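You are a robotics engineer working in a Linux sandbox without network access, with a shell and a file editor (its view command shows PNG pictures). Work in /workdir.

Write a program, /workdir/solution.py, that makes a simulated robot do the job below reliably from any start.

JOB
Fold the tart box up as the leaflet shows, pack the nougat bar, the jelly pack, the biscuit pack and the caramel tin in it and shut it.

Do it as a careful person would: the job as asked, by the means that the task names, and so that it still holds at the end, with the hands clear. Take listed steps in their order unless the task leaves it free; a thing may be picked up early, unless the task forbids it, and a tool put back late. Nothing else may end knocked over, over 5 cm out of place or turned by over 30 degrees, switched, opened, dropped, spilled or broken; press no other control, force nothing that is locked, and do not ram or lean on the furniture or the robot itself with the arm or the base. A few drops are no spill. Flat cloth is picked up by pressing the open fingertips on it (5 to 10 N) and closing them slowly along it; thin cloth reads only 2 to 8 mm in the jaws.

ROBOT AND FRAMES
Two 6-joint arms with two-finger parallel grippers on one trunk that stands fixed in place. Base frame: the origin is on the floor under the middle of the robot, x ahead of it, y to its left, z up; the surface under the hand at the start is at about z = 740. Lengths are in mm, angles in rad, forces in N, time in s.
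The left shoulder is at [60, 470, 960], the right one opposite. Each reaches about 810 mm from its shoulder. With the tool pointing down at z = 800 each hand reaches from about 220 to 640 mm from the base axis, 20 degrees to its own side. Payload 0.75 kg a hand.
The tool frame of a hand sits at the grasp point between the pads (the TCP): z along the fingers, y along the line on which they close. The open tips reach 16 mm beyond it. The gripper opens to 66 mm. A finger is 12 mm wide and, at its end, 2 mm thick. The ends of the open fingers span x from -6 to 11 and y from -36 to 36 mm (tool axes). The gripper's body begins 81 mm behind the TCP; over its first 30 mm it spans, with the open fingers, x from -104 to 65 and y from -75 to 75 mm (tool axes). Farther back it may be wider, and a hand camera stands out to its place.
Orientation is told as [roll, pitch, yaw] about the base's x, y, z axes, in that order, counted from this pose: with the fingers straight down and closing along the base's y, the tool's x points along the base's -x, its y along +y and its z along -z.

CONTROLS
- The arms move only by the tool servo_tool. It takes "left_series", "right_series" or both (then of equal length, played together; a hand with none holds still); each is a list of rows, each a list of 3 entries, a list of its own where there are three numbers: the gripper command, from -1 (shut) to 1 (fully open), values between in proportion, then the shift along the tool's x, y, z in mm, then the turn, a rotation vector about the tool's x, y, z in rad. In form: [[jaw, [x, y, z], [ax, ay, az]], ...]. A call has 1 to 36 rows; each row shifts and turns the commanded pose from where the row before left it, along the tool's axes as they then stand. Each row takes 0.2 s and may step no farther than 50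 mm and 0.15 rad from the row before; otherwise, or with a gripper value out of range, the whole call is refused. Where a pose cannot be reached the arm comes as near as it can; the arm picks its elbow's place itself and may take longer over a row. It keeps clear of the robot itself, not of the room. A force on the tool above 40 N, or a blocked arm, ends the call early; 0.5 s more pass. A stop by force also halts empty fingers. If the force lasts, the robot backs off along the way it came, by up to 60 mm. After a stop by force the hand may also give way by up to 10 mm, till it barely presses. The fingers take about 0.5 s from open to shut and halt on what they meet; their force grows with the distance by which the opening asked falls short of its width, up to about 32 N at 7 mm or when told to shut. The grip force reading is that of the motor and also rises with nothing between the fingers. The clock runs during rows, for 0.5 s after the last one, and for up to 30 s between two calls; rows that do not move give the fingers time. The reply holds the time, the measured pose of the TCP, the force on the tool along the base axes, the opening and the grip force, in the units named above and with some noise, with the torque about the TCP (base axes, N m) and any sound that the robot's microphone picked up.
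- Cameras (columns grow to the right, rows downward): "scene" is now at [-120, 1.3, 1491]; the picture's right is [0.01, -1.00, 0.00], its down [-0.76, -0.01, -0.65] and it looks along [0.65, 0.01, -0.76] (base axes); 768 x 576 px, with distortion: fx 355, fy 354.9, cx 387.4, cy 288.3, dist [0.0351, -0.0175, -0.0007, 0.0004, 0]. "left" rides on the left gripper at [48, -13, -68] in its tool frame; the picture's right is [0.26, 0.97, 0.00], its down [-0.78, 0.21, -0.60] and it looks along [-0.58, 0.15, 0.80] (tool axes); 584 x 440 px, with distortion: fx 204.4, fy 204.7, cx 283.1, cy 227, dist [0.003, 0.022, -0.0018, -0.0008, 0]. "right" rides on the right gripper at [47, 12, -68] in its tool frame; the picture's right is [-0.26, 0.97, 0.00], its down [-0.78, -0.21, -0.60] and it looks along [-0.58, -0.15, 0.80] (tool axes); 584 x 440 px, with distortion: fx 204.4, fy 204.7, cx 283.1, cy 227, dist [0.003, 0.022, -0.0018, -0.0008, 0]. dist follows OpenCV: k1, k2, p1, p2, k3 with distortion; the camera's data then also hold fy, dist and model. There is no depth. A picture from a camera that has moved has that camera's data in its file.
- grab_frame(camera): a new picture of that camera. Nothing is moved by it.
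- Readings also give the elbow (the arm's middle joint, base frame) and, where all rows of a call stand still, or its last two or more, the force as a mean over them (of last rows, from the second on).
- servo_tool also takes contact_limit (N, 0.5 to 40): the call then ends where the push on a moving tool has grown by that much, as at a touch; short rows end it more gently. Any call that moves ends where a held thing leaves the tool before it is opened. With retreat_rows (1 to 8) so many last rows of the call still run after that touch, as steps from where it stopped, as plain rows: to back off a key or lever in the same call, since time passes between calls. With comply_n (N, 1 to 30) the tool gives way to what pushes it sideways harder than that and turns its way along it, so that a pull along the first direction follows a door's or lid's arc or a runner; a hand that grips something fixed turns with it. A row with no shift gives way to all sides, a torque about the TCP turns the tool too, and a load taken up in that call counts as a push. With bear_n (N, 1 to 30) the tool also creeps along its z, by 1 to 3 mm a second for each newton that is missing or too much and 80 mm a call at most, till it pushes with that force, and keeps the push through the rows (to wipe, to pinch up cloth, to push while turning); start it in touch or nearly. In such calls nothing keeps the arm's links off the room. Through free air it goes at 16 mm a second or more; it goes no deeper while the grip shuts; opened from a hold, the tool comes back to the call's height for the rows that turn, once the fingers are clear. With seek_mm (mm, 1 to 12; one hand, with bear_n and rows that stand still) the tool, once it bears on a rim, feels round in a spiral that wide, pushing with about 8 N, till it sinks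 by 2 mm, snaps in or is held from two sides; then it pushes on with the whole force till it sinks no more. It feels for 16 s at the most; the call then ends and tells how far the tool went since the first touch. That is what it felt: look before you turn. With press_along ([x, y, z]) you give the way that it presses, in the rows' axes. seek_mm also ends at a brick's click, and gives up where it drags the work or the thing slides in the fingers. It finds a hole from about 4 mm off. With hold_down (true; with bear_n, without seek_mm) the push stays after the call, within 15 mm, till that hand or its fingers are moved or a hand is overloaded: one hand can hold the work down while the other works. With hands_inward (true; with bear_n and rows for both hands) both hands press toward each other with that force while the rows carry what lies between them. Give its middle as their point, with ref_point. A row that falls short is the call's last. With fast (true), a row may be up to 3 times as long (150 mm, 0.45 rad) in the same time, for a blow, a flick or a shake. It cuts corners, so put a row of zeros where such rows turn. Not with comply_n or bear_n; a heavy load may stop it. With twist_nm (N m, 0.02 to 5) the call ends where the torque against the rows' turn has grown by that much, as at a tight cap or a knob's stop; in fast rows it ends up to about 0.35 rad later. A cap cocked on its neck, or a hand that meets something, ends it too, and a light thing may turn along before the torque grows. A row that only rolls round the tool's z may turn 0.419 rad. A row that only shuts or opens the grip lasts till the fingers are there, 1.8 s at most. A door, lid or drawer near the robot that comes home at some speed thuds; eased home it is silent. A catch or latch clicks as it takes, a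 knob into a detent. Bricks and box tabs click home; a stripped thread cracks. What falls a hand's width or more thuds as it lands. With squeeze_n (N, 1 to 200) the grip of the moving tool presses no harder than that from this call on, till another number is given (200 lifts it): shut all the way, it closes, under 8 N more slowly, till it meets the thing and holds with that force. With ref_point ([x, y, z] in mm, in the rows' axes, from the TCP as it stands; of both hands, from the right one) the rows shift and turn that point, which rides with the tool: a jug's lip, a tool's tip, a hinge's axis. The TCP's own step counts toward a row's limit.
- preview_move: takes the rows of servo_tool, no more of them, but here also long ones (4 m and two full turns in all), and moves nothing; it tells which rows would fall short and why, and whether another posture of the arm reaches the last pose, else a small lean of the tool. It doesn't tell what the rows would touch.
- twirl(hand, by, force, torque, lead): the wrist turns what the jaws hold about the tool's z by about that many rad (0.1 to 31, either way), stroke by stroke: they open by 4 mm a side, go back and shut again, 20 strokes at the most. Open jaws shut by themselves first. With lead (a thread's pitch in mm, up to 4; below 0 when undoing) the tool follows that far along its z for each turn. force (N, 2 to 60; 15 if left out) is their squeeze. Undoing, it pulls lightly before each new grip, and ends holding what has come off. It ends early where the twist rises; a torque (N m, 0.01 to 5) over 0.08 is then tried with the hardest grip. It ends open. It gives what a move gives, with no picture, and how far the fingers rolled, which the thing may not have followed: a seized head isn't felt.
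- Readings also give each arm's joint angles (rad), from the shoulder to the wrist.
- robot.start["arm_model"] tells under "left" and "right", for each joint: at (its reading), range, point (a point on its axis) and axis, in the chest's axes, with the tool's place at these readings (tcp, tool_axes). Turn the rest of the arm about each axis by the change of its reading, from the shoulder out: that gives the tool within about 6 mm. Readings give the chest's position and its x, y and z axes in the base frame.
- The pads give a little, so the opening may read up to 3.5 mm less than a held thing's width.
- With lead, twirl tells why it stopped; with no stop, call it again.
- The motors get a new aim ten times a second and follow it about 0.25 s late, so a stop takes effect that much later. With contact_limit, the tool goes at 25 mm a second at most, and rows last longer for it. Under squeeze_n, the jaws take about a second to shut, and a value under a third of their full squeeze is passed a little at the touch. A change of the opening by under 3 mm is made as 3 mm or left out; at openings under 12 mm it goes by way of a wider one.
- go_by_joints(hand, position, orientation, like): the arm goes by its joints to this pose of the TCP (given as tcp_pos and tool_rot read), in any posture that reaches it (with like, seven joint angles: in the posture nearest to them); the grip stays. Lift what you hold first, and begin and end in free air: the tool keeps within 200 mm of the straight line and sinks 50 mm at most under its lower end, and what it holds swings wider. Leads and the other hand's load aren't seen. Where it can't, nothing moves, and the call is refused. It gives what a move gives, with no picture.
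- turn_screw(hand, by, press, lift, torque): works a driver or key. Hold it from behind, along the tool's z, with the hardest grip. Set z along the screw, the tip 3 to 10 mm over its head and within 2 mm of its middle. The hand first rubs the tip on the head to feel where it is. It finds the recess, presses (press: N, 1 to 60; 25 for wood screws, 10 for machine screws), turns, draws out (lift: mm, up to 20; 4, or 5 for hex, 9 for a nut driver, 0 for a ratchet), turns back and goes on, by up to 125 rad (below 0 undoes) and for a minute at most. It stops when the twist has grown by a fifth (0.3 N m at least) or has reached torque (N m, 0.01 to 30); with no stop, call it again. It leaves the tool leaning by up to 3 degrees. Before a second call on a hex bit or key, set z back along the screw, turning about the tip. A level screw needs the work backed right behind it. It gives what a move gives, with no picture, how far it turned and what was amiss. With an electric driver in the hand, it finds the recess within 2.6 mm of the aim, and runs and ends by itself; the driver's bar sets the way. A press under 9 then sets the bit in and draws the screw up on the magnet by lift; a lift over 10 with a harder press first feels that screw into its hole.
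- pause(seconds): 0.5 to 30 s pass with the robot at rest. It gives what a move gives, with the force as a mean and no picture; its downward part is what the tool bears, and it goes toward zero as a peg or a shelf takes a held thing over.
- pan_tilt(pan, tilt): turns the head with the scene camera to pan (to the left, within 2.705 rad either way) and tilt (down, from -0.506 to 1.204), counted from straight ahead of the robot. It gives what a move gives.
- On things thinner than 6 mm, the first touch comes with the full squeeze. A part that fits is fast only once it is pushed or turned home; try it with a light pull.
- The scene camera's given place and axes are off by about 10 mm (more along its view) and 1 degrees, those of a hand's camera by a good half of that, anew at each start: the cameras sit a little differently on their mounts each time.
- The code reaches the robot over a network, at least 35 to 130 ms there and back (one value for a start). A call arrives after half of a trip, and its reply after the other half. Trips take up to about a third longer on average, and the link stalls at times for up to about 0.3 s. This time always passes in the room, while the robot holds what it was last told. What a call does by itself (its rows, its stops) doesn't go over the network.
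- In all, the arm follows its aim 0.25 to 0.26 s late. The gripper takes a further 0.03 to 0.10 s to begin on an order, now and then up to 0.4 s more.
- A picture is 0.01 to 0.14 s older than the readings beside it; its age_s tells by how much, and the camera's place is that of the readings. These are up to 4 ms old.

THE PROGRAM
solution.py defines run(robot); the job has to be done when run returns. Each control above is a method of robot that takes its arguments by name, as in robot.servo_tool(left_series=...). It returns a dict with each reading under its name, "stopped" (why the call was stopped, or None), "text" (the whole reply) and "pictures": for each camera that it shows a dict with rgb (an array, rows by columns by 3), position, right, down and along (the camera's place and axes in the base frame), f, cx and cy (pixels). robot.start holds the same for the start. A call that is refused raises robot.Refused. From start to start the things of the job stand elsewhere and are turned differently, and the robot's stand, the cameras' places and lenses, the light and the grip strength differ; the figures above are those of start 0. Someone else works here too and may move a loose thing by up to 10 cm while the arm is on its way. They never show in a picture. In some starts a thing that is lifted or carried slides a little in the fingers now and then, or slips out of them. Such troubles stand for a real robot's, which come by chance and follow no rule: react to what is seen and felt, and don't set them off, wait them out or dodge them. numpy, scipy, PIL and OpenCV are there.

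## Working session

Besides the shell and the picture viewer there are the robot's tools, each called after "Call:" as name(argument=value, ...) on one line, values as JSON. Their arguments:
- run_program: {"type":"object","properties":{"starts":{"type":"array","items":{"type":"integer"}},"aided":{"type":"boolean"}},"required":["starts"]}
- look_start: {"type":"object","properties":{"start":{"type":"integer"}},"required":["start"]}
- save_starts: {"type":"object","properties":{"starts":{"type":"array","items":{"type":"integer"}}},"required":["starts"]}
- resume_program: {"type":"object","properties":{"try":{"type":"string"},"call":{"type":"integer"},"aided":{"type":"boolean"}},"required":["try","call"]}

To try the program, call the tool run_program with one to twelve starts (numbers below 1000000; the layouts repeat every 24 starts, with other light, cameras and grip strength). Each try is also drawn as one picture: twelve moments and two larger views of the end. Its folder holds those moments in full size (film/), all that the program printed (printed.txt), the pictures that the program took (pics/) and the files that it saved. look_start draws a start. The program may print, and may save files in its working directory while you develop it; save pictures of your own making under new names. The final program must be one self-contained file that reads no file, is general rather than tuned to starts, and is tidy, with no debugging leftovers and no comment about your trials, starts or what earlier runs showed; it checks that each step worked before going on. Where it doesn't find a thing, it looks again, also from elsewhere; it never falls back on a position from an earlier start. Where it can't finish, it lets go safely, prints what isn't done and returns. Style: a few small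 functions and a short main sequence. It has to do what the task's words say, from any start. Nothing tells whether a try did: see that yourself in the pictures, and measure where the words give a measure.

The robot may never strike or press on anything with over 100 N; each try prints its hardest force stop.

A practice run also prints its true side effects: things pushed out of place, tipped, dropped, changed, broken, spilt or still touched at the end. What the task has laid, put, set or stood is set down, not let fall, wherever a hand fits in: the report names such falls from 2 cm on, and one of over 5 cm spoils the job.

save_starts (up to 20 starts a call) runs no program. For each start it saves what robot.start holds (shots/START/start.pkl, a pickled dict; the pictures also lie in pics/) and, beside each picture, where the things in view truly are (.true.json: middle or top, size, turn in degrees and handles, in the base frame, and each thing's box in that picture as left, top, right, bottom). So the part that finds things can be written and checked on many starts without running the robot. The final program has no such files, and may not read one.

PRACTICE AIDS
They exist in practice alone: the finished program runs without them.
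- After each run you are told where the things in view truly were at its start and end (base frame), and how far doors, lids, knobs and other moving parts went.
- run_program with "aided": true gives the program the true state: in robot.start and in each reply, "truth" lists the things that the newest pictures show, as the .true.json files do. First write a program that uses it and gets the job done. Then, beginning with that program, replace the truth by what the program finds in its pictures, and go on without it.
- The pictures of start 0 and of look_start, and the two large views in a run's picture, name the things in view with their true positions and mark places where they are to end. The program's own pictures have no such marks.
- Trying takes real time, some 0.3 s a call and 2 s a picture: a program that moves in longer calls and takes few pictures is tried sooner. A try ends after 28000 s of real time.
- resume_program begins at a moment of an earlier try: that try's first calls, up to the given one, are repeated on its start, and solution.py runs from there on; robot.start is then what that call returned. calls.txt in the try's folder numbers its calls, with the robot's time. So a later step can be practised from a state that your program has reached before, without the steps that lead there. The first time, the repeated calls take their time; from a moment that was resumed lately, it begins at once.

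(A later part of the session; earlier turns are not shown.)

```bash
cd /workdir; cat solution.py; wc -l dev/src/*.py; cat dev/src/a_base.py dev/src/b_arm.py
```

```text
import sys; sys.path.insert(0,'/workdir/dev')
from hook import *
main.look=truth_look
for n in ('lift_lid','lower_lid','tuck_flap'): trace(n,['back wall','lid','flap','near wing','far wing'])
def run(robot): steps(Job(robot))
   56 dev/src/a_base.py
  260 dev/src/b_arm.py
  136 dev/src/c_see.py
  127 dev/src/d_card.py
   69 dev/src/e_cal.py
   37 dev/src/f_things.py
  270 dev/src/g_moves.py
  172 dev/src/h_pack.py
  106 dev/src/z_main.py
 1233 total
"""Folds a tart box from its flat blank, packs four things in it and shuts it.

Lengths are in mm, forces in N and angles in degrees; joint angles are in rad.
The box's own axes are X (across it, away from the robot), Y (from the front wall towards the lid) and Z (up).
"""
import copy
import re

import cv2
import numpy as np
from scipy.ndimage import map_coordinates
from scipy.spatial.transform import Rotation

TABLE = 740.
UP = np.array([0., 0., 1.])
LEVEL = np.array([1., 1., 0.])
NO_LOAD = np.zeros(6)


class Failed(Exception):
    """A move or a step did not work."""


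def vec(*numbers):
    return np.array(numbers, float)


def unit(v):
    return v / np.linalg.norm(v, axis=-1, keepdims=True)


def cos(degrees):
    return np.cos(np.radians(degrees))


def sin(degrees):
    return np.sin(np.radians(degrees))


def spin(rotation_vector):
    return Rotation.from_rotvec(rotation_vector).as_matrix()


def turn_between(old, new):
    """Rotation vector, along the old axes, that turns them into the new ones."""
    return Rotation.from_matrix(old.T @ new).as_rotvec()


def attitude(along, across, housing):
    """Tool axes: fingers along one way, closing across another, the camera's housing towards the third."""
    z = unit(along)
    y = unit(across - z * (across @ z))
    x = np.cross(y, z)
    return np.column_stack([x, y, z] if x @ housing < 0 else [-x, -y, z])


# ---------------------------------------------------------------- the robot

TIP = vec(3.9, 0, 15.5)                          # between the fingertips, in the tool frame
WRIST = 215.                                     # from the fingertips back to the wrist's centre
MOVING = [0, 1, 3, 4, 5, 6]                      # the joints that an arm really has
STIFFNESS = vec(150, 265, 230, 40, 110, 40)      # N m per rad
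DOWNWARD = np.diag([-1., 1., -1.])


class Arm:
    """A soft arm. Poses are those of the fingertips; a waypoint is (position, axes, opening, load)."""

    def __init__(self, rig, name, start):
        model, chest = start['arm_model'][name], vec(*start['chest position'])
        self.rig, self.name = rig, name
        self.model_joints = np.array(model['at'])[MOVING]
        self.model_pose = vec(*model['tcp']) + chest, Rotation.from_matrix(np.array(model['tool_axes']).T).as_matrix()
        self.pivots, self.axes = np.array(model['point'])[MOVING] + chest, unit(np.array(model['axis'])[MOVING])
        self.limits = np.array(model['range'])[MOVING].T + [[.02], [-.02]]
        self.shoulder = self.pivots[1]
        self.side = np.sign(self.shoulder[1])
        self.errors = np.zeros(12)               # of the joint readings, then of the camera's place and axes
        self.gains = np.ones(3)                  # of the camera's colours
        self.heading = np.zeros(6)               # the way each joint moved last
        self.read(start)
        self.restart(unsure=False)
        self.opening = self.width
        (p, R), camera = self.reading, View(start['pictures'][name], self)
        self.mount = (camera.position - p) @ R, R.T @ camera.axes

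    def chain(self, joints):
        """The TCP's position and axes, its Jacobian and the joints' pivots."""
        R, shift, pivots, axes = np.eye(3), np.zeros(3), [], []
        for axis, pivot, turn in zip(self.axes, self.pivots, spin(self.axes * (joints - self.model_joints)[:, None])):
            pivots.append(R @ pivot + shift)
            axes.append(R @ axis)
            shift, R = shift + R @ (pivot - turn @ pivot), R @ turn
        p, pivots, axes = R @ self.model_pose[0] + shift, np.array(pivots), np.array(axes)
        return p, R @ self.model_pose[1], np.vstack([np.cross(axes, p - pivots).T, axes.T]), pivots

    def read(self, reply):
        """Takes over a reply's readings; the tool's pose refines the coarser joint angles."""
        self.reading = (vec(*reply[self.name + '_tcp_pos']),
                        Rotation.from_euler('xyz', reply[self.name + '_tool_rot']).as_matrix() @ DOWNWARD)
        self.width, self.grip, self.force = (reply[self.name + k] for k in ('_grip_width', '_grasp_force', '_wrist_force'))
        joints, weight = np.array(reply[self.name + '_joint angles'])[MOVING], np.repeat([10., 2500.], 3)
        p, R, J, _ = self.chain(joints)
        J, miss = J * weight[:, None], np.r_[self.reading[0] - p, R @ turn_between(R, self.reading[1])] * weight
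        self.joints = joints + np.linalg.solve(J.T @ J + np.eye(6) * 2000 ** 2, J.T @ miss)

    def restart(self, unsure):
        self.command, self.aim, self.load, self.unsure = self.reading, self.joints.copy(), NO_LOAD, unsure
        self.pinning = False

    def tips(self, joints):
        p, R, _, _ = self.chain(joints + self.errors[:6])
        return p + R @ TIP, R

    @property
    def pose(self):
        return self.tips(self.joints)

    @property
    def goal(self):
        return self.tips(self.aim)

    def camera(self, view=None):
        """The hand camera's true place and axes, for a view or else in the tool frame."""
        p, R = self.chain(view.joints + self.errors[:6])[:2] if view else (np.zeros(3), np.eye(3))
        return p + R @ (self.mount[0] + self.errors[6:9]), R @ spin(self.errors[9:]) @ self.mount[1]

    def solve(self, p, R, joints):
        """Joint readings for a pose, searched from the given ones; None where it is out of reach."""
        weight = np.repeat([1., 200.], 3)
        for _ in range(80):
            now, axes, J, _ = self.chain(joints + self.errors[:6])
            J, miss = J * weight[:, None], np.r_[p - R @ TIP - now, axes @ turn_between(axes, R)] * weight
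            if abs(miss).max() < .02:
                break
            step = np.linalg.solve(J.T @ J + 4 * np.eye(6), J.T @ miss)
            joints = np.clip(joints + step * min(1, .3 / abs(step).max()), *self.limits)
        return joints if np.linalg.norm(miss) < 2 else None

    def posture(self, p, R):
        """Joint readings for a pose with the elbow up and the wrist bent downward."""
        x, y, _ = p - R[:, 2] * WRIST - self.shoulder
        for roll in (0, -2.2, 2.2):
            joints = self.solve(p, R, vec(-np.arctan2(y, x), .5, 1.3, 0, 1.1, roll))
            if joints is not None:
                return joints
        raise Failed(f'the {self.name} hand cannot reach {np.round(p)}')

    def lead(self, joints, load):
        """How far the command has to lie beyond these joint angles, for friction, sag and the load on the tips."""
        p, R, J, pivots = self.chain(joints)

        def lever(joint, point):
            return -np.cross(J[3:, joint], point - pivots[joint])[2] / 500

        upper = vec(lever(1, pivots[2]), lever(1, pivots[4]), lever(1, p))
        lower = vec(lever(2, pivots[4]), lever(2, p))
        sag = vec(-.6, upper @ (6.2, 23.4, 2.2) - 16.6, lower @ (-33.4, 6.3) + 11.5,
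                  23 * lever(3, p) + 1.6, 8 * lever(4, p) + 3, -2)
        friction = vec(2.7, 10.5 + 4.4 * upper.sum(), np.clip(15 - 6.7 * lower.sum(), 5, 10), 3.3, 3.9, 3.4)
        wrench = np.r_[load[:3], load[3:] + np.cross(R @ TIP, load[:3])]
        return (friction * self.heading - sag + J.T @ wrench / STIFFNESS) / 1000

    def line(self, waypoints, step=30, angle=6):
        """A path of (joints, opening, load) along straight lines; what a waypoint leaves out stays as it is."""
        (p, R), joints, opening, load, path = self.goal, self.aim, self.opening, self.load, []
        for waypoint in waypoints:
            P, Q, opening, new_load = [old if new is None else new
                                       for old, new in zip((p, R, opening, load), (*waypoint, None, None, None, None))]
            new_load, turn = np.r_[new_load, np.zeros(6 - len(new_load))], turn_between(R, Q)
            sizes = np.linalg.norm([(P - p) / step, np.degrees(turn) / angle, (new_load - load)[:3] / 5], axis=1)
            for part in np.linspace(0, 1, int(max(sizes) - 1e-3) + 2)[1:]:
                joints = self.solve(p + (P - p) * part, R @ spin(turn * part), joints)
                if joints is None:
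                    raise Failed(f'the {self.name} hand cannot reach {np.round(P)}')
                path.append((joints, opening, load + (new_load - load) * part))
            p, R, load = P, Q, new_load
        return path

    def swing(self, p, R, opening):
        """A path by the joints through free air, whose height changes evenly."""
        end, path = self.posture(p, R), []
        count = int(max(abs(end - self.aim) / vec(.07, .07, .08, .12, .12, .13))) + 2
        for joints, height in zip(np.linspace(self.aim, end, count)[1:], np.linspace(self.goal[0][2], p[2], count)[1:]):
            now, axes = self.tips(joints)
            level = self.solve(vec(*now[:2], height), axes, joints)
            path.append((joints if level is None or abs(level - joints).max() > .4 else level, opening, NO_LOAD))
        return path

    def rows(self, path):
        """The rows for servo_tool, each with the number of the path's step that it belongs to."""
        (p, R), resting, rows = self.command, self.joints, []
        for number, (joints, opening, load) in enumerate(path):
            moves = abs(joints - resting) > .002
            self.heading = np.where(moves, np.sign(joints - resting), self.heading)
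            resting = np.where(moves, joints, resting)
            P, Q, _, _ = self.chain(joints + self.lead(joints, load))
            turn, jaw = turn_between(R, Q), float(np.clip(opening / 33 - 1, -1, 1))
            count = int(max(np.linalg.norm(P - p) / 49, np.linalg.norm(turn) / .148)) + 1
            for _ in range(count):
                rows.append((number, [jaw, ((P - p) @ R / count).tolist(), (turn / count).tolist()]))
                R = R @ spin(turn / count)
            p, R, self.aim, self.opening, self.load = P, Q, joints, opening, load
        self.command = p, R
        return rows

    def go(self, *waypoints, step=30, angle=6, **options):
        self.rig.play({self: self.line(waypoints, step, angle)}, **options)

    def rise(self, height=90):
        p, self.pinning = self.goal[0], False
        if p[2] < TABLE + height - 5:
            self.go((None, None, None, NO_LOAD), (vec(*p[:2], TABLE + height),))

    def back_out(self):
        """Lets go, and withdraws along the fingers or else upward."""
        p, R = self.goal
        if p[2] < TABLE + 85:
            self.go((None, None, min(66, self.width + 12), NO_LOAD), (), squeeze_n=200)
            if self.solve(p - R[:, 2] * 45, R, self.aim) is not None:
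                self.go((p - R[:, 2] * 45,), step=15)
            self.rise()

    def find_command(self):
        """After a stop the commanded pose is only roughly known; rocking every joint to and fro shows it."""
        rocked = np.clip(self.aim + .05 * np.sign(self.chain(self.aim)[2][2] + 1e-6), *self.limits)
        for weight, joints in ((1, rocked), (.5, self.aim)):
            self.rig.play({self: [(joints, self.opening, NO_LOAD)] * 3})
            (p, R), (P, Q) = self.command, self.chain(self.joints + self.lead(self.joints, NO_LOAD))[:2]
            self.command = p + (P - p) * weight, R @ spin(turn_between(R, Q) * weight)
        self.unsure = False

    def travel(self, p, R, opening, height=90):
        """Rises, then swings to a pose above p."""
        self.rise(height)
        if self.unsure:
            self.find_command()
        self.rig.play({self: self.swing(vec(*p[:2], max(p[2], TABLE + height)), R, opening)})

    def pointer(self, p, lean=0, away=None):
        """Axes for poking at p: the wrist leans 'away' or to the shoulder, at least as far as the reach asks."""
        home = (self.shoulder - p) * LEVEL
        away = unit(home) if away is None else away
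        while np.linalg.norm(home - away * WRIST * sin(lean)) > 555 and (lean < 47 or away @ unit(home) < .999):
            lean, away = (lean + 1, away) if lean < 47 else (lean, unit(away + unit(home) * .04))
        return attitude(-away * sin(lean) - UP * cos(lean), np.cross(UP, away), UP - away)

    def park(self):
        p = vec(290, self.side * 520, 930)
        if np.linalg.norm(self.goal[0] - p) > 15:
            self.travel(p, self.pointer(p), 66)


class Head:
    """The scene camera, with the errors of its given place and axes."""
    name, joints = 'scene', None

    def __init__(self):
        self.errors, self.gains = np.zeros(6), np.ones(3)

    def camera(self, view):
        return view.given[0] + self.errors[:3], spin(self.errors[3:]) @ view.given[1]


class Rig:
    """The robot's two arms and its head."""

    def __init__(self, robot):
        self.robot, self.head, self.clicks = robot, Head(), 0
        self.anchor = None                       # the hand that is to hold the box down, with its place and force
        self.arms = Arm(self, 'left', robot.start), Arm(self, 'right', robot.start)

    def call(self, control, **arguments):
        try:
            reply = getattr(self.robot, control)(**arguments)
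        except self.robot.Refused as refusal:
            raise Failed(f'{control} was refused: {refusal}')
        if 'left_tcp_pos' in reply:
            for arm in self.arms:
                arm.read(reply)
        self.clicks += sum(line.count('click') for line in reply['text'].splitlines() if 'heard' in line)
        return reply

    def play(self, paths, **options):
        """Runs a path for one arm or for both."""
        rows = {arm: arm.rows(path) for arm, path in paths.items()}
        length = max(map(len, rows.values()))
        for series in rows.values():
            number, (jaw, _, _) = series[-1]
            series += [(number, [jaw, [0, 0, 0], [0, 0, 0]])] * (length - len(series))
        for first in range(0, length, 36):
            reply = self.call('servo_tool', **options, **{
                arm.name + '_series': [row for _, row in series[first:first + 36]] for arm, series in rows.items()})
            if reply['stopped'] or 'out of reach' in reply['text']:
                for arm in self.arms:
                    if arm in rows or f'({arm.name} hand)' in reply['text']:
                        arm.restart(unsure=True)
                if 'left the tool' not in reply['text']:
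                    raise Failed(reply['stopped'] or 'a pose was out of reach')
                reached = first + int(re.search(r'in row (\d+)', reply['text'])[1]) - 1
                return self.play({arm: paths[arm][rows[arm][reached][0]:] for arm in rows}, **options)

    def park(self):
        """Takes both hands out of the head's sight of the table."""
        self.anchor = None
        for arm in sorted(self.arms, key=lambda arm: arm.pinning):
            arm.park()

    def wait(self, seconds):
        self.call('pause', seconds=seconds)

    def view(self, owner):
        """A new picture from the head or from a hand."""
        return View(self.call('grab_frame', camera=owner.name)['pictures'][owner.name], owner).placed()
```

```bash
cd /workdir; cat dev/src/c_see.py dev/src/d_card.py
```

```text
# ---------------------------------------------------------------- seeing

class View:
    """A picture with the camera that took it."""

    def __init__(self, picture, owner):
        self.owner, self.joints = owner, owner.joints
        self.given = vec(*picture['position']), np.column_stack([picture[k] for k in ('right', 'down', 'along')])
        self.position, self.axes = self.given
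        self.focal, self.centre = vec(picture['f'], picture['fy']), vec(picture['cx'], picture['cy'])
        self.dist = vec(*picture['dist'])
        self.rgb = cv2.GaussianBlur(picture['rgb'].astype(np.float32), (0, 0), .7)

    def placed(self):
        self.position, self.axes = self.owner.camera(self)
        return self

    def copy_with(self, rgb):
        other = copy.copy(self)
        other.rgb = rgb
        return other

    def project(self, points):
        x, y, z = np.moveaxis((points - self.position) @ self.axes, -1, 0)
        x, y, (k1, k2, p1, p2, _) = x / np.maximum(z, 1), y / np.maximum(z, 1), self.dist
        r = np.minimum(x * x + y * y, 6)
        radial = 1 + k1 * r + k2 * r * r
        return np.stack([x * radial + 2 * p1 * x * y + p2 * (r + 2 * x * x),
                         y * radial + 2 * p2 * x * y + p1 * (r + 2 * y * y)], -1) * self.focal + self.centre

    def colours(self, pixels):
        """Red, green and blue at these pixels; black outside the picture."""
        places, gains = np.moveaxis(pixels, -1, 0)[::-1], self.owner.gains
        red, green, blue = (map_coordinates(self.rgb[..., k], places, order=1) * gains[k] for k in range(3))
        clipped = np.clip((red / gains[0] - 235) / 15, 0, 1)
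        return np.array([red + clipped * np.maximum(1.14 * green - red, 0), green, blue])

    def edges(self, pixels, normals, reach, strength):
        """Searches along each normal for the sharpest edge; strength rates it from the colours before and after."""
        steps = np.arange(-reach - 3, reach + 3.1, .5)
        colours = self.colours(pixels[:, None] + steps[:, None] * normals[:, None])
        score = strength(colours[..., :-12], colours[..., 4:-8], colours[..., 8:-4], colours[..., 12:])
        best = np.clip(score.argmax(1), 1, score.shape[1] - 2)
        low, peak, high = (score[np.arange(len(best)), best + k] for k in (-1, 0, 1))
        shift = steps[best + 6] + np.clip(.25 * (low - high) / np.minimum(low - 2 * peak + high, -1e-6), -.25, .25)
        return (peak > 12) & (np.minimum(low, high) > 0), pixels + shift[:, None] * normals


def warmth(colours):
    """How much red outweighs green and blue."""
    return (colours[0] - .7 * colours[1] - .3 * colours[2]) / (colours.sum(0) + 40)


def is_card(colours):
    return (warmth(colours) > -.01) & (colours[0] - colours[2] > .045 * (colours.sum(0) + 40))


def is_table(colours):
    return (warmth(colours) < -.045) & (colours[0] < colours[2])


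def balance(views):
    """Takes a camera's colour cast out, so that the table has its true teal."""
    colours = np.hstack([view.colours(view.project(ground((330, 600), (-600, 600), 8, 0).reshape(-1, 3))) for view in views])
    colours = colours[:, colours.sum(0) > 150]
    table = np.median(colours[:, warmth(colours) < np.percentile(warmth(colours), 35)], 1)
    views[0].owner.gains *= vec(.275, .365, .36) * table.sum() / table


def card_to_table(inside, before, after, outside):
    return (before[0] - before[2] - after[0] + after[2]) * is_card(inside) * is_table(outside)


def dark_to_bright(inside, before, after, outside):
    return (after - before).mean(0) * (inside.mean(0) < 90)


def ground(x_range, y_range, cell, height):
    """A grid of points above the table."""
    return np.stack(np.broadcast_arrays(np.arange(*x_range, cell)[:, None], np.arange(*y_range, cell), TABLE + height), -1)


def match_shape(grid, seen, polygons, headings, rim, sectors, smear=(0, 0)):
    """Where a shape stands out most from every sector of the rim around it: (score, (x, y, heading of its Y)).
    The sides of a thick thing widen its shape by the smear either way."""
    cell = grid[1, 0, 0] - grid[0, 0, 0]
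    half = int((np.linalg.norm(np.vstack(polygons), axis=1).max() + np.hypot(*smear) + rim) / cell) + 1
    rows, columns = np.mgrid[-half:half + 1, -half:half + 1]
    sector = (np.arctan2(rows, columns) / np.pi * sectors / 2 + .5) % sectors // 1
    disc = cv2.getStructuringElement(cv2.MORPH_ELLIPSE, (2 * int(rim / cell) + 1,) * 2)
    seen, best = seen.astype(np.float32), (-np.inf, None)
    for heading in headings:
        shape, turn = np.zeros(rows.shape, np.float32), vec((sin(heading), -cos(heading)), (cos(heading), sin(heading)))
        for corners in polygons:
            cells = np.vstack([corners @ turn + smear, corners @ turn - smear])[:, ::-1] / cell + half
            cv2.fillConvexPoly(shape, cv2.convexHull(np.round(cells * 16).astype(np.int32)), 1, shift=4)
        around = cv2.dilate(shape, disc) - shape
        means = [cv2.matchTemplate(seen, part / part.sum(), cv2.TM_CCORR)
                 for part in [shape] + [around * (sector == k) for k in range(sectors)]]
        score = means[0] - np.max(means[1:], 0) / 2 - np.mean(means[1:], 0) / 2
        row, column = np.unravel_index(score.argmax(), score.shape)
        if score.max() > best[0]:
            best = score.max(), vec(*grid[row + half, column + half, :2], heading)
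    return best


def normals_of(view, points, tangents, outward):
    """The points' pixels, and the picture's direction across each edge that leads outward."""
    pixels = view.project(points)
    normals = (view.project(points + tangents) - pixels)[:, ::-1] * (1, -1) + 1e-9
    return pixels, unit(normals) * np.sign(((view.project(points + outward) - pixels) * normals).sum(1))[:, None]


def adjust(terms, unknowns, tolerance):
    """Robust least squares, in place. A term is (the arrays it depends on, its misses in pixels);
    an unknown is (array, expected values, their spreads). Returns the misses."""
    for _ in range(2):
        misses = [term() for _, term in terms]
        columns = []
        for array, _, spreads in unknowns:
            for k, spread in enumerate(spreads):
                array[k] += spread * 1e-3
                columns.append(np.concatenate([
                    (term() - miss) * 1e3 if spread and any(array is used for used in uses) else miss * 0
                    for (uses, term), miss in zip(terms, misses)]))
                array[k] -= spread * 1e-3
        J, miss = np.array(columns), np.concatenate(misses)
        weighted = J / (1 + (miss / tolerance) ** 2) / 9
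        off = np.concatenate([(array - expected) / np.maximum(spreads, 1e-9) for array, expected, spreads in unknowns])
        step = np.linalg.solve(weighted @ J.T + np.eye(len(J)), weighted @ miss + off)
        for array, _, spreads in unknowns:
            array -= step[:len(array)] * spreads
            step = step[len(array):]
    return miss


# ---------------------------------------------------------------- the box

def both_halves(*corners):
    return [*corners, *[(-x, y) for x, y in corners[::-1]]]


def blank():
    """Each panel of the flat blank: its parent, a point of its crease, the way out from there, and its corners."""
    panels = {
        'base': (None, (0, 0), (0, 1), both_halves((86.5, -91.6), (86.5, 91.6))),
        'front wall': ('base', (0, -91.6), (0, -1), both_halves((86.5, -142.5), (86.5, -91.6))),
        'wall top': ('front wall', (0, -142.5), (0, -1), both_halves((82.8, -149.5), (82.8, -142.5))),
        'inner wall': ('wall top', (0, -149.5), (0, -1), both_halves((82.8, -199.7), (82.8, -149.5))),
        'tabs': ('inner wall', (0, -199.7), (0, -1), both_halves((60, -202.3), (60, -199.7))),
        'back wall': ('base', (0, 91.6), (0, 1), both_halves((86.5, 91.6), (86.5, 142.6))),
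        'lid': ('back wall', (0, 142.6), (0, 1), both_halves((82, 142.6), (82, 315.8))),
        'flap': ('lid', (0, 315.8), (0, 1), both_halves((77.5, 315.8), (65.3, 358.6)))}
    for where, s in (('near', -1), ('far', 1)):
        for name, parent, crease, out, corners in (
                ('side', 'base', (86.5, -55), (1, 0), [(86.5, -88.2), (138, -88.2), (138, 88.2), (86.5, 88.2)]),
                ('front ear', where + ' side', (112, -88.2), (0, -1),
                 [(88, -149), (125, -149), (136.2, -131), (136.2, -88.2), (88, -88.2)]),
                ('back ear', where + ' side', (112, 88.2), (0, 1),
                 [(88, 88.2), (136.2, 88.2), (136.2, 128), (125, 146.5), (88, 146.5)]),
                ('wing', 'lid', (82, 245), (1, 0),
                 [(82, 149), (99, 154.3), (113, 171.5), (125.3, 198), (125.3, 293.4), (82, 308.5)])):
            panels[f'{where} {name}'] = (parent, (crease[0] * s, crease[1]), (out[0] * s, out[1]),
                                         [(x * s, y) for x, y in corners[::s]])
    return panels


PANELS = blank()
NAMES = list(PANELS)
THICKNESS = 3.


def slab(corners):
    """A panel's faces as rows of (normal, distance), and points along its edges as rows of (point, tangent)."""
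    corners = np.c_[corners, np.zeros(len(corners))]
    faces, points = [vec(0, 0, 1, THICKNESS), vec(0, 0, -1, 0)], []
    for a, b in zip(corners, np.roll(corners, -1, 0)):
        length, tangent = np.linalg.norm(b - a), unit(b - a)
        faces.append(np.r_[np.cross(tangent, UP), np.cross(tangent, UP) @ a])
        for along in np.linspace(3, length - 3, int(length / 6) * (length > 12)):
            points += [np.r_[a + tangent * along + UP * z, tangent] for z in (.5, THICKNESS - .3)]
    return np.array(faces), np.array(points)


FACES, POINTS = zip(*(slab(corners) for *_, corners in PANELS.values()))
OWNERS = np.repeat(np.arange(len(NAMES)), [len(points) for points in POINTS])
POINTS = np.vstack(POINTS)


class Box:
    """Where the box lies (x, y of its base's middle, and the direction of its Y) and how far each crease is folded."""

    def __init__(self, pose):
        self.pose, self.angles = vec(*pose), np.zeros(len(NAMES))

    def __getitem__(self, panel):
        return self.angles[NAMES.index(panel)]

    def __setitem__(self, panel, angle):
        self.angles[NAMES.index(panel)] = angle

    @property
    def axes(self):
        y = vec(cos(self.pose[2]), sin(self.pose[2]), 0)
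        return np.column_stack([np.cross(y, UP) * np.sign(y[1]), y, UP])

    def way(self, x, y, z=0):
        return self.axes @ vec(x, y, z)

    def at(self, x, y, z=0):
        return vec(*self.pose[:2], TABLE) + self.way(x, y, z)

    def local(self, points):
        return (points - self.at(0, 0)) @ self.axes

    def placements(self):
        """For each panel the matrix and the shift that take it from the flat blank to its place."""
        creases = np.array([(*crease, THICKNESS / 2, out[1], -out[0], 0) for _, crease, out, _ in PANELS.values()])
        turns, placed = spin(creases[:, 3:] * np.radians(self.angles)[:, None]), {None: (self.axes, self.at(0, 0))}
        for name, pivot, turn in zip(NAMES, creases[:, :3], turns):
            R, shift = placed[PANELS[name][0]]
            placed[name] = R @ turn, shift + R @ (pivot - turn @ pivot)
        return [np.array([placed[name][k] for name in NAMES]) for k in (0, 1)]

    def points(self, chosen):
        """Those of the points on the panels' edges, and their tangents."""
        R, shift = (each[OWNERS[chosen]] for each in self.placements())
        return (R @ POINTS[chosen, :3, None])[..., 0] + shift, (R @ POINTS[chosen, 3:, None])[..., 0]

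    def depths(self, origin, rays):
        """For each panel, how far along the rays they meet it; infinite for a miss."""
        depths = []
        for faces, R, shift in zip(FACES, *self.placements()):
            slope = faces[:, :3] @ R.T @ rays.T + 1e-12
            meet = (faces[:, 3] - faces[:, :3] @ R.T @ (origin - shift))[:, None] / slope
            enter, leave = np.where(slope < 0, meet, 0).max(0), np.where(slope > 0, meet, np.inf).min(0)
            depths.append(np.where(enter < leave, enter, np.inf))
        return np.array(depths)

    def outline_term(self, view, reach):
        """Finds the box's outline against the table near where it is expected, as a term for adjust."""
        points, tangents = self.points(slice(None))
        rays = points - view.placed().position
        across = unit(np.cross(rays, tangents))
        free = {k: np.isinf(self.depths(view.position, rays + across * k)).all(0) for k in (-6, -.3, .3, 6)}
        sign = 1. * (free[.3] & free[6]) - (free[-.3] & free[-6])
        chosen = np.flatnonzero(sign)
        pixels, normals = normals_of(view, points[chosen], tangents[chosen], (across * sign[:, None])[chosen])
        found, targets = view.edges(pixels, normals, reach, card_to_table)
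        chosen, targets, normals = chosen[found], targets[found], normals[found]
        return ((self.pose, self.angles, view.owner.errors),
                lambda: ((view.placed().project(self.points(chosen)[0]) - targets) * normals).sum(1))


def find_blank(view):
    """The flat blank, by matching its shape to the picture as seen from above."""
    grid = ground((-200, 1050), (-750, 750), 5, 2)
    colours = view.colours(view.project(grid))
    score, pose = match_shape(grid, is_card(colours) * 1. - is_table(colours),
                              [corners for *_, corners in PANELS.values()], range(2, 360, 4), 25, 1)
    return Box(pose) if score > .95 else None
```

```bash
cd /workdir; cat dev/src/e_cal.py dev/src/f_things.py dev/src/g_moves.py
```

```text
# ---------------------------------------------------------------- calibration

# Edges of a finger as the hand's camera sees them: two points each, y counted from the pad, and the way outward.
FINGER = (((9.2, 2.9, 12.8), (12.7, 10.8, -4.8), (0, 1, 0)), ((6.8, 0, 15), (1, 0, 15), (0, 0, 1)),
          ((-1.3, 0, 12.8), (-4, 0, -4.8), (-1, 0, 0)))
# Where a hand looks on the blank (X, Y from its own end), from how far, its yaw, and its lean forward and inward.
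GLANCES = ((0, 170, 170, -45, 0, 0), (-100, 40, 130, 0, 0, 30), (100, 50, 110, -90, 30, 0), (-90, 60, 70, -90, -15, 10),
           (90, 30, 70, 20, 25, 0), (100, 200, 80, -60, 25, 30), (-100, 190, 60, -120, 0, 25), (0, 10, 60, 0, 0, -20),
           (90, 330, 110, -30, 35, 25), (-100, 330, 80, -90, 0, 38), (-60, 10, 55, -20, 0, 35), (110, 70, 55, -90, 40, 10))


def finger_term(arm, views, reach):
    """The open fingers' outline in a hand's pictures, which ties the camera to the fingertips."""
    view = views[0].copy_with(np.percentile([view.rgb for view in views], 80, axis=0))
    edges = [(np.linspace(a, b, 8) + (0, arm.width / 2, 0), unit(vec(*b) - a), vec(*out)) for a, b, out in FINGER]
    points, tangents, outward = (np.vstack([np.broadcast_to(edge[k], (8, 3)) * (1, s, 1) for edge in edges for s in (-1, 1)])
                                 for k in range(3))
    view.position, view.axes = arm.camera()
    pixels, normals = normals_of(view, points, tangents, outward)
    found, targets = view.edges(pixels, normals, reach, dark_to_bright)

    def misses():
        view.position, view.axes = arm.camera()
        return 3 * ((view.project(points) - targets) * normals).sum(1)[found]
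    return (arm.errors,), misses


def glance_round(rig, box, arm, glances, height):
    """Pictures of the flat blank from a hand in various postures."""
    views, end = [], np.sign(box.way(0, 1)[1]) * arm.side
    for x, y, distance, yaw, forward, inward in glances:
        along = unit(vec(np.tan(np.radians(forward)), -arm.side * np.tan(np.radians(inward)), -1))
        housing = vec(cos(yaw), arm.side * sin(yaw), 0)
        p = box.at(x, 78 + end * (280 - y)) - along * distance
        p[0] = np.clip(p[0], 300 + 2 * max(forward, 0), 500)
        p[2], R = max(p[2], TABLE + height), attitude(along, np.cross(along, housing), housing)
        try:
            if arm.posture(p, R)[4] > .45 and np.linalg.norm(p - along * WRIST - arm.shoulder) < 575:
                arm.travel(p, R, 66, height)
                views.append(rig.view(arm))
        except Failed:
            continue
    return views


def calibrate(rig, box, glances, height, reaches):
    """Fits the errors of the joint readings and of all cameras, and the blank's pose, to pictures of the blank."""
    views = {}
    for arm in rig.arms:
        views[arm] = glance_round(rig, box, arm, glances, height)
        arm.park()
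        if len(views[arm]) < 4:
            raise Failed(f'the {arm.name} hand could not look at the blank')
        balance(views[arm])
    return fit_errors(rig, box, views, rig.view(rig.head), reaches)


def fit_errors(rig, box, views, scene, reaches):
    unknowns = [(arm.errors, 0, np.repeat([.02, .05, 4, .008], 3)) for arm in rig.arms]
    unknowns += [(rig.head.errors, 0, np.repeat([10, .015], 3)), (box.pose, box.pose.copy(), vec(30, 30, 4))]
    for reach in reaches:
        terms = [box.outline_term(view, reach) for arm in rig.arms for view in views[arm]]
        terms += [finger_term(arm, views[arm], min(reach, 25)) for arm in rig.arms]
        misses = adjust(terms + [box.outline_term(scene, max(2, reach / 6))], unknowns, max(.7, reach / 5))
    if len(misses) < 300 or np.median(abs(misses)) > 1:
        raise Failed('the pictures of the blank do not agree')
    return misses


# ---------------------------------------------------------------- the things to pack

class Thing:
    """A thing to pack: its footprint, how its colour is told (0 to 1), and its place in the box."""

    def __init__(self, name, length, width, tint, slot):
        self.name, self.length, self.width, self.tint, self.slot = name, length, width, tint, slot
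        self.packed = False
        self.pose = None                         # x, y and the direction of its length
        corners = [(cos(a) * width / 2, sin(a) * width / 2) for a in range(0, 360, 20)]
        self.corners = vec(*corners if length == width else both_halves((width / 2, -length / 2), (width / 2, length / 2)))

    def at(self, height):
        return vec(*self.pose[:2], TABLE + height)

    def find(self, view, middle=(510, 0), extent=(290, 640)):
        """Looks for it within an extent around a middle, then more closely where it seems to be; tells if it is there."""
        for cell, step in ((4, 15), (1.5, 4)):
            grid = ground(*np.transpose([np.subtract(middle, extent) - 70, np.add(middle, extent) + 70]), cell, 9)
            colours, sight = view.colours(view.project(grid)), vec(*middle, TABLE) - view.position
            seen = np.clip(self.tint(*colours / (colours.sum(0) + 40)), 0, 1)
            headings = range(0, 1 if self.length == self.width else 180, step)
            score, pose = match_shape(grid, seen, [self.corners], headings, 12, 4, sight[:2] / sight[2] * 9)
            middle, extent = pose[:2], (10, 10)
        self.score = score
        if score > .2:
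            self.pose = pose
        return score > .2


def things_to_pack():
    return [Thing('jelly pack', 65, 45, lambda r, g, b: (g - np.maximum(r, b) - .015) / .05, (-42, 37)),
            Thing('nougat bar', 85, 28, lambda r, g, b: np.minimum(r - g - .015, b - g + .025) / .04, (14, 26)),
            Thing('biscuit pack', 62, 48, lambda r, g, b: (b - np.maximum(r, g) - .02) / .05, (-41, -37)),
            Thing('caramel tin', 51, 51, lambda r, g, b: np.minimum(r - b, np.minimum(3 * (g - b), 6 * (r - g))) / .35, (38, -42))]


# ---------------------------------------------------------------- moves on the box

def persist(rig, what, done, step, review, tries=3):
    """Repeats a step until the review after it shows it done. After a mishap the working hand backs out first."""
    for _ in range(tries):
        if done():
            return
        try:
            if rig.anchor and not rig.anchor[1].pinning:
                hold(*rig.anchor)
            step()
        except Failed as trouble:
            print(f'Trying again to {what}: {trouble}')
            for arm in rig.arms:
                if not arm.pinning:
                    arm.back_out()
        review()
    if not done():
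        raise Failed(f'could not {what}')


def look(box, arm, *panels):
    """Measures where the box lies now and how far these panels are folded."""
    views = [arm.rig.view(arm.rig.head), arm.rig.view(arm)]


def hold(box, arm, spot, lean, force):
    """Pins the box to the table with the fingertips, leaning to the arm's own end, while the other hand keeps clear."""
    arm.rig.anchor, p = (box, arm, spot, lean, force), box.at(*spot)
    R = arm.pointer(p, lean, box.way(0, 1) * np.sign(box.way(0, 1)[1]) * arm.side)
    for other in arm.rig.arms:
        if other is not arm:
            other.park()
    for part in (1, .8, .6):
        arm.travel(p, R, 4, 100)
        try:
            arm.go((p + UP * 9,), (p + UP * 3,), (p,), (None, None, None, -UP * force * part), step=22)
            while np.linalg.norm(arm.force) > 31 and arm.load[2] < -10:
                arm.go((None, None, None, arm.load[:3] + UP * 4), ())
            arm.pinning = True
            return
        except Failed:
            continue
    raise Failed('could not hold the box down')


class Section:
    """An upright plane across a crease: u counts outward from the crease, z up from the table."""

    def __init__(self, box, arm, crease, out):
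        self.origin, self.out = box.at(*crease), box.way(*out)
        along = np.cross(UP, self.out)
        self.housing = along * np.sign(along @ (self.origin - arm.shoulder))
        self.pitch, self.bias = 0, np.zeros(3)

    def within_reach(self, arm):
        """Leans the tool along the crease as far as the arm's reach asks."""
        while self.pitch < 25:
            p, R, _, _ = self.way(0, 22, 30, -3, 0)
            if np.linalg.norm(p - R[:, 2] * WRIST - arm.shoulder) < 588:
                break
            self.pitch += 1
        return self

    def way(self, finger, u, z, tilt, width, press=0, push=0, short=0):
        """The waypoint that has the inner finger (-1), the outer one (1) or their middle (0) at (u, z), pointing
        outward by tilt; it presses down and pushes inward, and the jaws are told to shut by 'short' more."""
        across = self.out * cos(tilt) + UP * sin(tilt)
        along = (self.out * sin(tilt) - UP * cos(tilt)) * cos(self.pitch) + self.housing * sin(self.pitch)
        to_finger, force = across * width / 2 * finger, self.bias - UP * press - self.out * push
        return (self.origin + self.out * u + UP * (z + 5 * sin(self.pitch)) - to_finger,
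                attitude(along, across, self.housing), max(0, width - short), np.r_[force, np.cross(to_finger, force)])

    def roll(self, inset, tilt, *rest, **more):
        """The waypoint that has the inner finger standing on the card, this far inside the crease."""
        return self.way(-1, -inset, THICKNESS + 2 * max(0, sin(tilt)), tilt, *rest, **more)

    def inset(self, arm):
        p, R = arm.pose
        return (self.origin - p) @ self.out + abs(R[:, 1] @ self.out) * arm.width / 2


def rim(length, angle):
    """Where a raised panel's lower rim lies, from the crease on the card's face."""
    return vec(length * cos(angle) + 1.5 * sin(angle), length * sin(angle) - 1.5 * cos(angle) - 1.5)


def span(length, inset, tilt, bite):
    """The jaws' width as they tilt about the inner finger with the panel's rim on the outer one."""
    places = rim(length, np.arange(0, 170, .2)).T + vec(inset, 0)
    lifted = places @ vec(-sin(tilt), cos(tilt)) >= bite
    return places[lifted.argmax()] @ vec(cos(tilt), sin(tilt)) if lifted.any() else 20


# The stages of a stroke: tilt, squeeze, inward push and downward press.
FLAT_STROKE = ((1, 10, 5, 22), (9, 15, 10, 22), (20, 14, 10, 22), (36, 9, 6, 15))
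FLAT_FAR_STROKE = ((1, 10, 4, 24), (9, 17, 6, 26), (20, 17, 6, 26), (36, 12, 4, 18))
RAISED_STROKE = ((20, 9, 4, 14), (45, 6, 4, 12))


def stroke(arm, section, length, angle):
    """Levers a panel up: the inner finger stands inside the crease, and the outer one lifts the rim."""
    radial = unit((section.origin - arm.shoulder) * LEVEL)
    far, flat = radial @ section.out, angle < 8
    stages = RAISED_STROKE if not flat else FLAT_FAR_STROKE if far > .2 else FLAT_STROKE
    inset, tilt, press = min(62 - rim(length, angle)[0], 22), -3, stages[0][3]
    p, R, _, _ = section.roll(inset, tilt, 66)
    arm.travel(p, R, 66, 70)
    arm.go((p + UP * 9,), (p + UP * 3,), (p,), section.roll(inset, tilt, 66, press - 4), step=22)
    width, bite = vec((cos(tilt), sin(tilt)), (-sin(tilt), cos(tilt))) @ (rim(length, angle) + (inset, 0))
    arm.go(section.roll(inset, tilt, width - 1, press, short=8), (), squeeze_n=8)
    section.bias = (radial * 15 - UP * 10) * np.clip(3 * far, 0, 1) * (1 if flat else .7)
    for next_tilt, squeeze, push, press in stages:
        slack, standing = arm.width - span(length, inset, tilt, bite), section.inset(arm)
        arm.go(*[section.roll(standing, t, span(length, inset, t, bite) + slack, press, push, 9)
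                 for t in np.linspace(tilt, next_tilt, 4)[1:]], angle=3, step=5, squeeze_n=squeeze)
        tilt = next_tilt
        if flat and arm.grip < 1:
            break
    section.bias = np.zeros(3)
    if angle > 27:
        standing, widths = section.inset(arm), np.linspace(arm.width, 2, int(arm.width / 4) + 2)[1:]
        arm.go(*[section.roll(min(standing, max(3, (w - 2) / cos(tilt))), tilt, w, 8, short=4) for w in widths], (),
               squeeze_n=25)
    standing, width = section.inset(arm), arm.width
    parts = np.linspace(0, 1, int(max((66 - width) / 4.5, tilt / 5)) + 2)
    arm.go(*[section.roll(standing + 3 * k, tilt * (1 - k), width + (66 - width) * k, 5) for k in parts],
           (section.roll(standing + 3, 0, 66)[0] + UP * 70, None, None, NO_LOAD), squeeze_n=200)


def crease_of(box, arm, panel):
    """The section across a panel's crease, and how far the panel reaches out from it."""
    _, crease, out, corners = PANELS[panel]
    return Section(box, arm, crease, out).within_reach(arm), max(np.subtract(corners, crease) @ out)


def lever_up(box, arm, panel, angle):
    """Strokes a flat panel up until it stays at this angle or more."""
    persist(arm.rig, f'raise the {panel}', lambda: box[panel] >= angle,
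            lambda: stroke(arm, *crease_of(box, arm, panel), box[panel]), lambda: look(box, arm, panel), 8)


def set_crease(box, arm, panel, least, angle, force):
    """Presses a raised panel over until it stands upright by itself."""
    persist(arm.rig, f'crease the {panel}', lambda: box[panel] > least,
            lambda: press_over(box, arm, panel, angle, force), lambda: look(box, arm, panel))


def press_over(box, arm, panel, angle, force):
    """Bends a raised panel far inward for a while, so that it springs back no farther than upright."""
    section, length = crease_of(box, arm, panel)

    def spot(a):
        u, z = (length - 9) * cos(a) + 5 * sin(a), 2 + (length - 9) * sin(a) - 4.5 * cos(a)
        return section.origin + section.out * u + UP * z + section.housing * 15

    start = min(55, box[panel] - 18)
    outside = spot(start) + section.out * 12
    arm.travel(outside, arm.pointer(outside, 36, -section.housing), 0)
    arm.go((outside,))
    arm.go(*[(spot(a),) for a in np.linspace(start, angle - 10, 9)],
           (spot(angle), None, None, (UP * cos(angle) - section.out * sin(angle)) * force), step=10)
    arm.rig.wait(10)
    arm.go((None, None, None, NO_LOAD), *[(spot(a),) for a in np.linspace(angle - 10, 60, 6)], step=15)
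    arm.rise()


def swing_ear(box, arm, x, y, start, end):
    """Sweeps an ear of a raised side far inward and holds it there for a while; x and y tell the corner."""
    def way(a, z=13):
        p = box.at(x * (88 - 47 * sin(a) + 4 * cos(a)), y * (88.2 + 47 * cos(a) + 4 * sin(a)), z)
        return p, arm.pointer(p, np.interp(a, (-20, 50), (15, 40)), box.way(0, y))

    arm.travel(*way(start), 0)
    arm.go(way(start, 50), way(start))
    arm.go(*[way(a) for a in np.linspace(start, end, 16)[1:]], step=12)
    arm.rig.wait(8)
    arm.go(*[way(a) for a in (135, 120, 100, 80, 60)], way(50, 93))


def nudge_side(box, arm, x, start, end):
    """Pushes a raised side by its rim, with the fingertips going from one distance from the middle to another."""
    p = box.at(x * start, -45, 38)
    arm.travel(p, arm.pointer(p, 30, box.way(0, -1)), 0)
    arm.go((p,), (box.at(x * end, -45, 38),), (), (p,), step=10)
    arm.rise()


def roll_front(box, arm):
    """Sweeps the front wall up from under the inner wall, rolls that over the ears and pinches the two together."""
    way = Section(box, arm, (0, -91.6), (0, -1)).way
    p, R, _, _ = way(1, 120, 2, -36, 0)
    arm.travel(p, R, 0)
    arm.go((p + UP * 10,), (p,), way(1, 102, 2, -36, 0), step=15)
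    sweep = [(a, np.interp(a, (32, 72), (98, 84))) for a in range(8, 73, 8)]
    arm.go(*[way(-1, r * cos(a) + 2, 3 + r * sin(a), a * .08 - 36, 0) for a, r in sweep], step=10)
    arm.go(*[way(-1, 28 - 18 * k, 83 + 6 * k, -30, 58 * k) for k in np.linspace(0, 1, 9)[1:]])
    over = (-8, 92, -30, 58), (-22, 88, -30, 58), (-35, 79, -30, 58), (-45, 66, -28, 62), (-49, 54, -22, 64)
    arm.go(*[way(-1, *stage, 2) for stage in over], step=6, angle=4)
    down = (-48, 41, -12, 60), (-42, 29, -5, 51), (-34, 20, 0, 41), (-26, 14, 0, 32), (-18, 11, 0, 23)
    arm.go(*[way(-1, *stage, 6, -4) for stage in down], step=5, angle=4)
    for u, width in ((-14, 17), (-10, 10), (-10, 10), (-10, 10)):
        arm.go(way(-1, u, 12, 0, width, -2, -8, short=17), (), ())
        if width == 10 and arm.width < 9.5:
            break
    arm.go(way(-1, -9, 12, 0, 10, short=10), (), way(-1, -9, 5, 0, 10, 22, short=10), (), (), squeeze_n=11)
    arm.go((), (), squeeze_n=6)
    arm.go(way(0, -3, 8, 0, 30), (), (), way(0, -3, 90, 0, 30), squeeze_n=200)


def press_tabs(box, arm, force):
    """Presses on the rolled wall, so that its tabs click into the base."""
    way = Section(box, arm, (0, -91.6), (0, -1)).way
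    arm.travel(*way(0, -5, 75, 0, 0)[:3], 75)
    arm.go(way(0, -5, 60, 0, 0), way(0, -5, 55, 0, 0), *[step for part in (.3, .65, 1)
                                                         for step in (way(0, -5, 54, 0, 0, force * part), (), ())])
    arm.rise()


def lift_lid(box, arm):
    """Lifts the lid by its flap until the back wall's crease gives, so that a finger fits under it."""
    way, flap = Section(box, arm, (0, 91.6), (0, 1)).way, box['flap'] + 3

    def grip(a, width, give=0, up=24):
        slope = a + flap - give
        return way(0, 223.2 * cos(a) + up * cos(slope), 1.5 + 223.2 * sin(a) + up * sin(slope), slope - 90, width)

    arm.travel(*grip(0, 30, up=70)[:3])
    arm.go(grip(0, 30, up=70), grip(0, 30), grip(0, 0), (), ())
    arm.go(*[grip(a, 0, a / 2) for a in np.linspace(0, 50, 8)[1:]], step=12)
    arm.rig.wait(4)
    arm.go(*[grip(a, 0, a / 2 * (a - 13) / 37) for a in np.linspace(50, 13, 5)[1:]], step=12)
    arm.go(grip(13, 50), (), (), grip(13, 50, up=80))


def lower_lid(box, arm):
    """Sweeps the back wall up and the lid over until it is ajar, then keeps both there with the open jaws."""
    way = Section(box, arm, (0, 91.6), (0, 1)).way

    def on_lid(a, r, width=0, tilt=-38):
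        off = 1.5 if width else 3.5
        return way(-1, off * cos(a) - r * sin(a), 52.4 + r * cos(a) + off * sin(a), tilt, width, 300 / r * sin(a), 300 / r * cos(a))

    arm.travel(*way(-1, 250, 14, -38, 0)[:3], 110)
    arm.go(way(-1, 250, 14, -38, 0), way(-1, 205, 14, -38, 0))
    arm.go(*[way(-1, 205 * cos(a) + 3 * sin(a), 1.5 + 205 * sin(a), -38, 0) for a in range(10, 91, 10)])
    arm.go(on_lid(6, 150), on_lid(14, 145), *[on_lid(a, 150 - a * .7) for a in range(22, 63, 8)], step=15)
    arm.go(on_lid(61, 90, 0, -22), on_lid(61, 75, 66, -20), on_lid(61, 48, 66, -20), on_lid(62, 48, 66), step=8)
    arm.go(on_lid(62, 48, 60), ())


def tuck_flap(box, arm):
    """Takes the lid's front corner in the open jaws, folds the flap in behind the front wall and pushes the lid down."""
    way = Section(box, arm, (0, 93), (0, -1)).way

    def jaws(ajar, back, tilt, width, press=0):
        r = 173.2 - back
        return way(-1, r * cos(ajar) - 1.5 * sin(ajar), 52.3 + r * sin(ajar) + 1.5 * cos(ajar), ajar + tilt, width, press)

    p = arm.goal[0]
    arm.go((None, None, None, NO_LOAD), (p + box.way(0, -15, 10),), (p + box.way(0, -45, 30),), (p + box.way(0, -45, 135),))
    arm.go(jaws(45, 10, -55, 66), jaws(39, 15, -50, 66), jaws(33, 20, -45, 66), jaws(26, 20, -40, 66), step=12)
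    arm.go(jaws(25, 28, -40, 52), jaws(24, 35, -37, 36.5), (), step=5)
    arm.go(*[jaws(ajar, 35, -37, 36.5) for ajar in (18, 13, 10.5)], step=6)
    arm.go(jaws(10, 35, -25, 48), jaws(10, 35, -18, 66), step=6)
    arm.go(jaws(4, 35, -15, 66, 3), jaws(1, 35, -15, 66, 4), jaws(.5, 35, -15, 66, 6), step=6)
    arm.rig.wait(8)
    arm.go(jaws(1, 35, -15, 66), (arm.goal[0] + box.way(0, -10, 60),), step=10)
```

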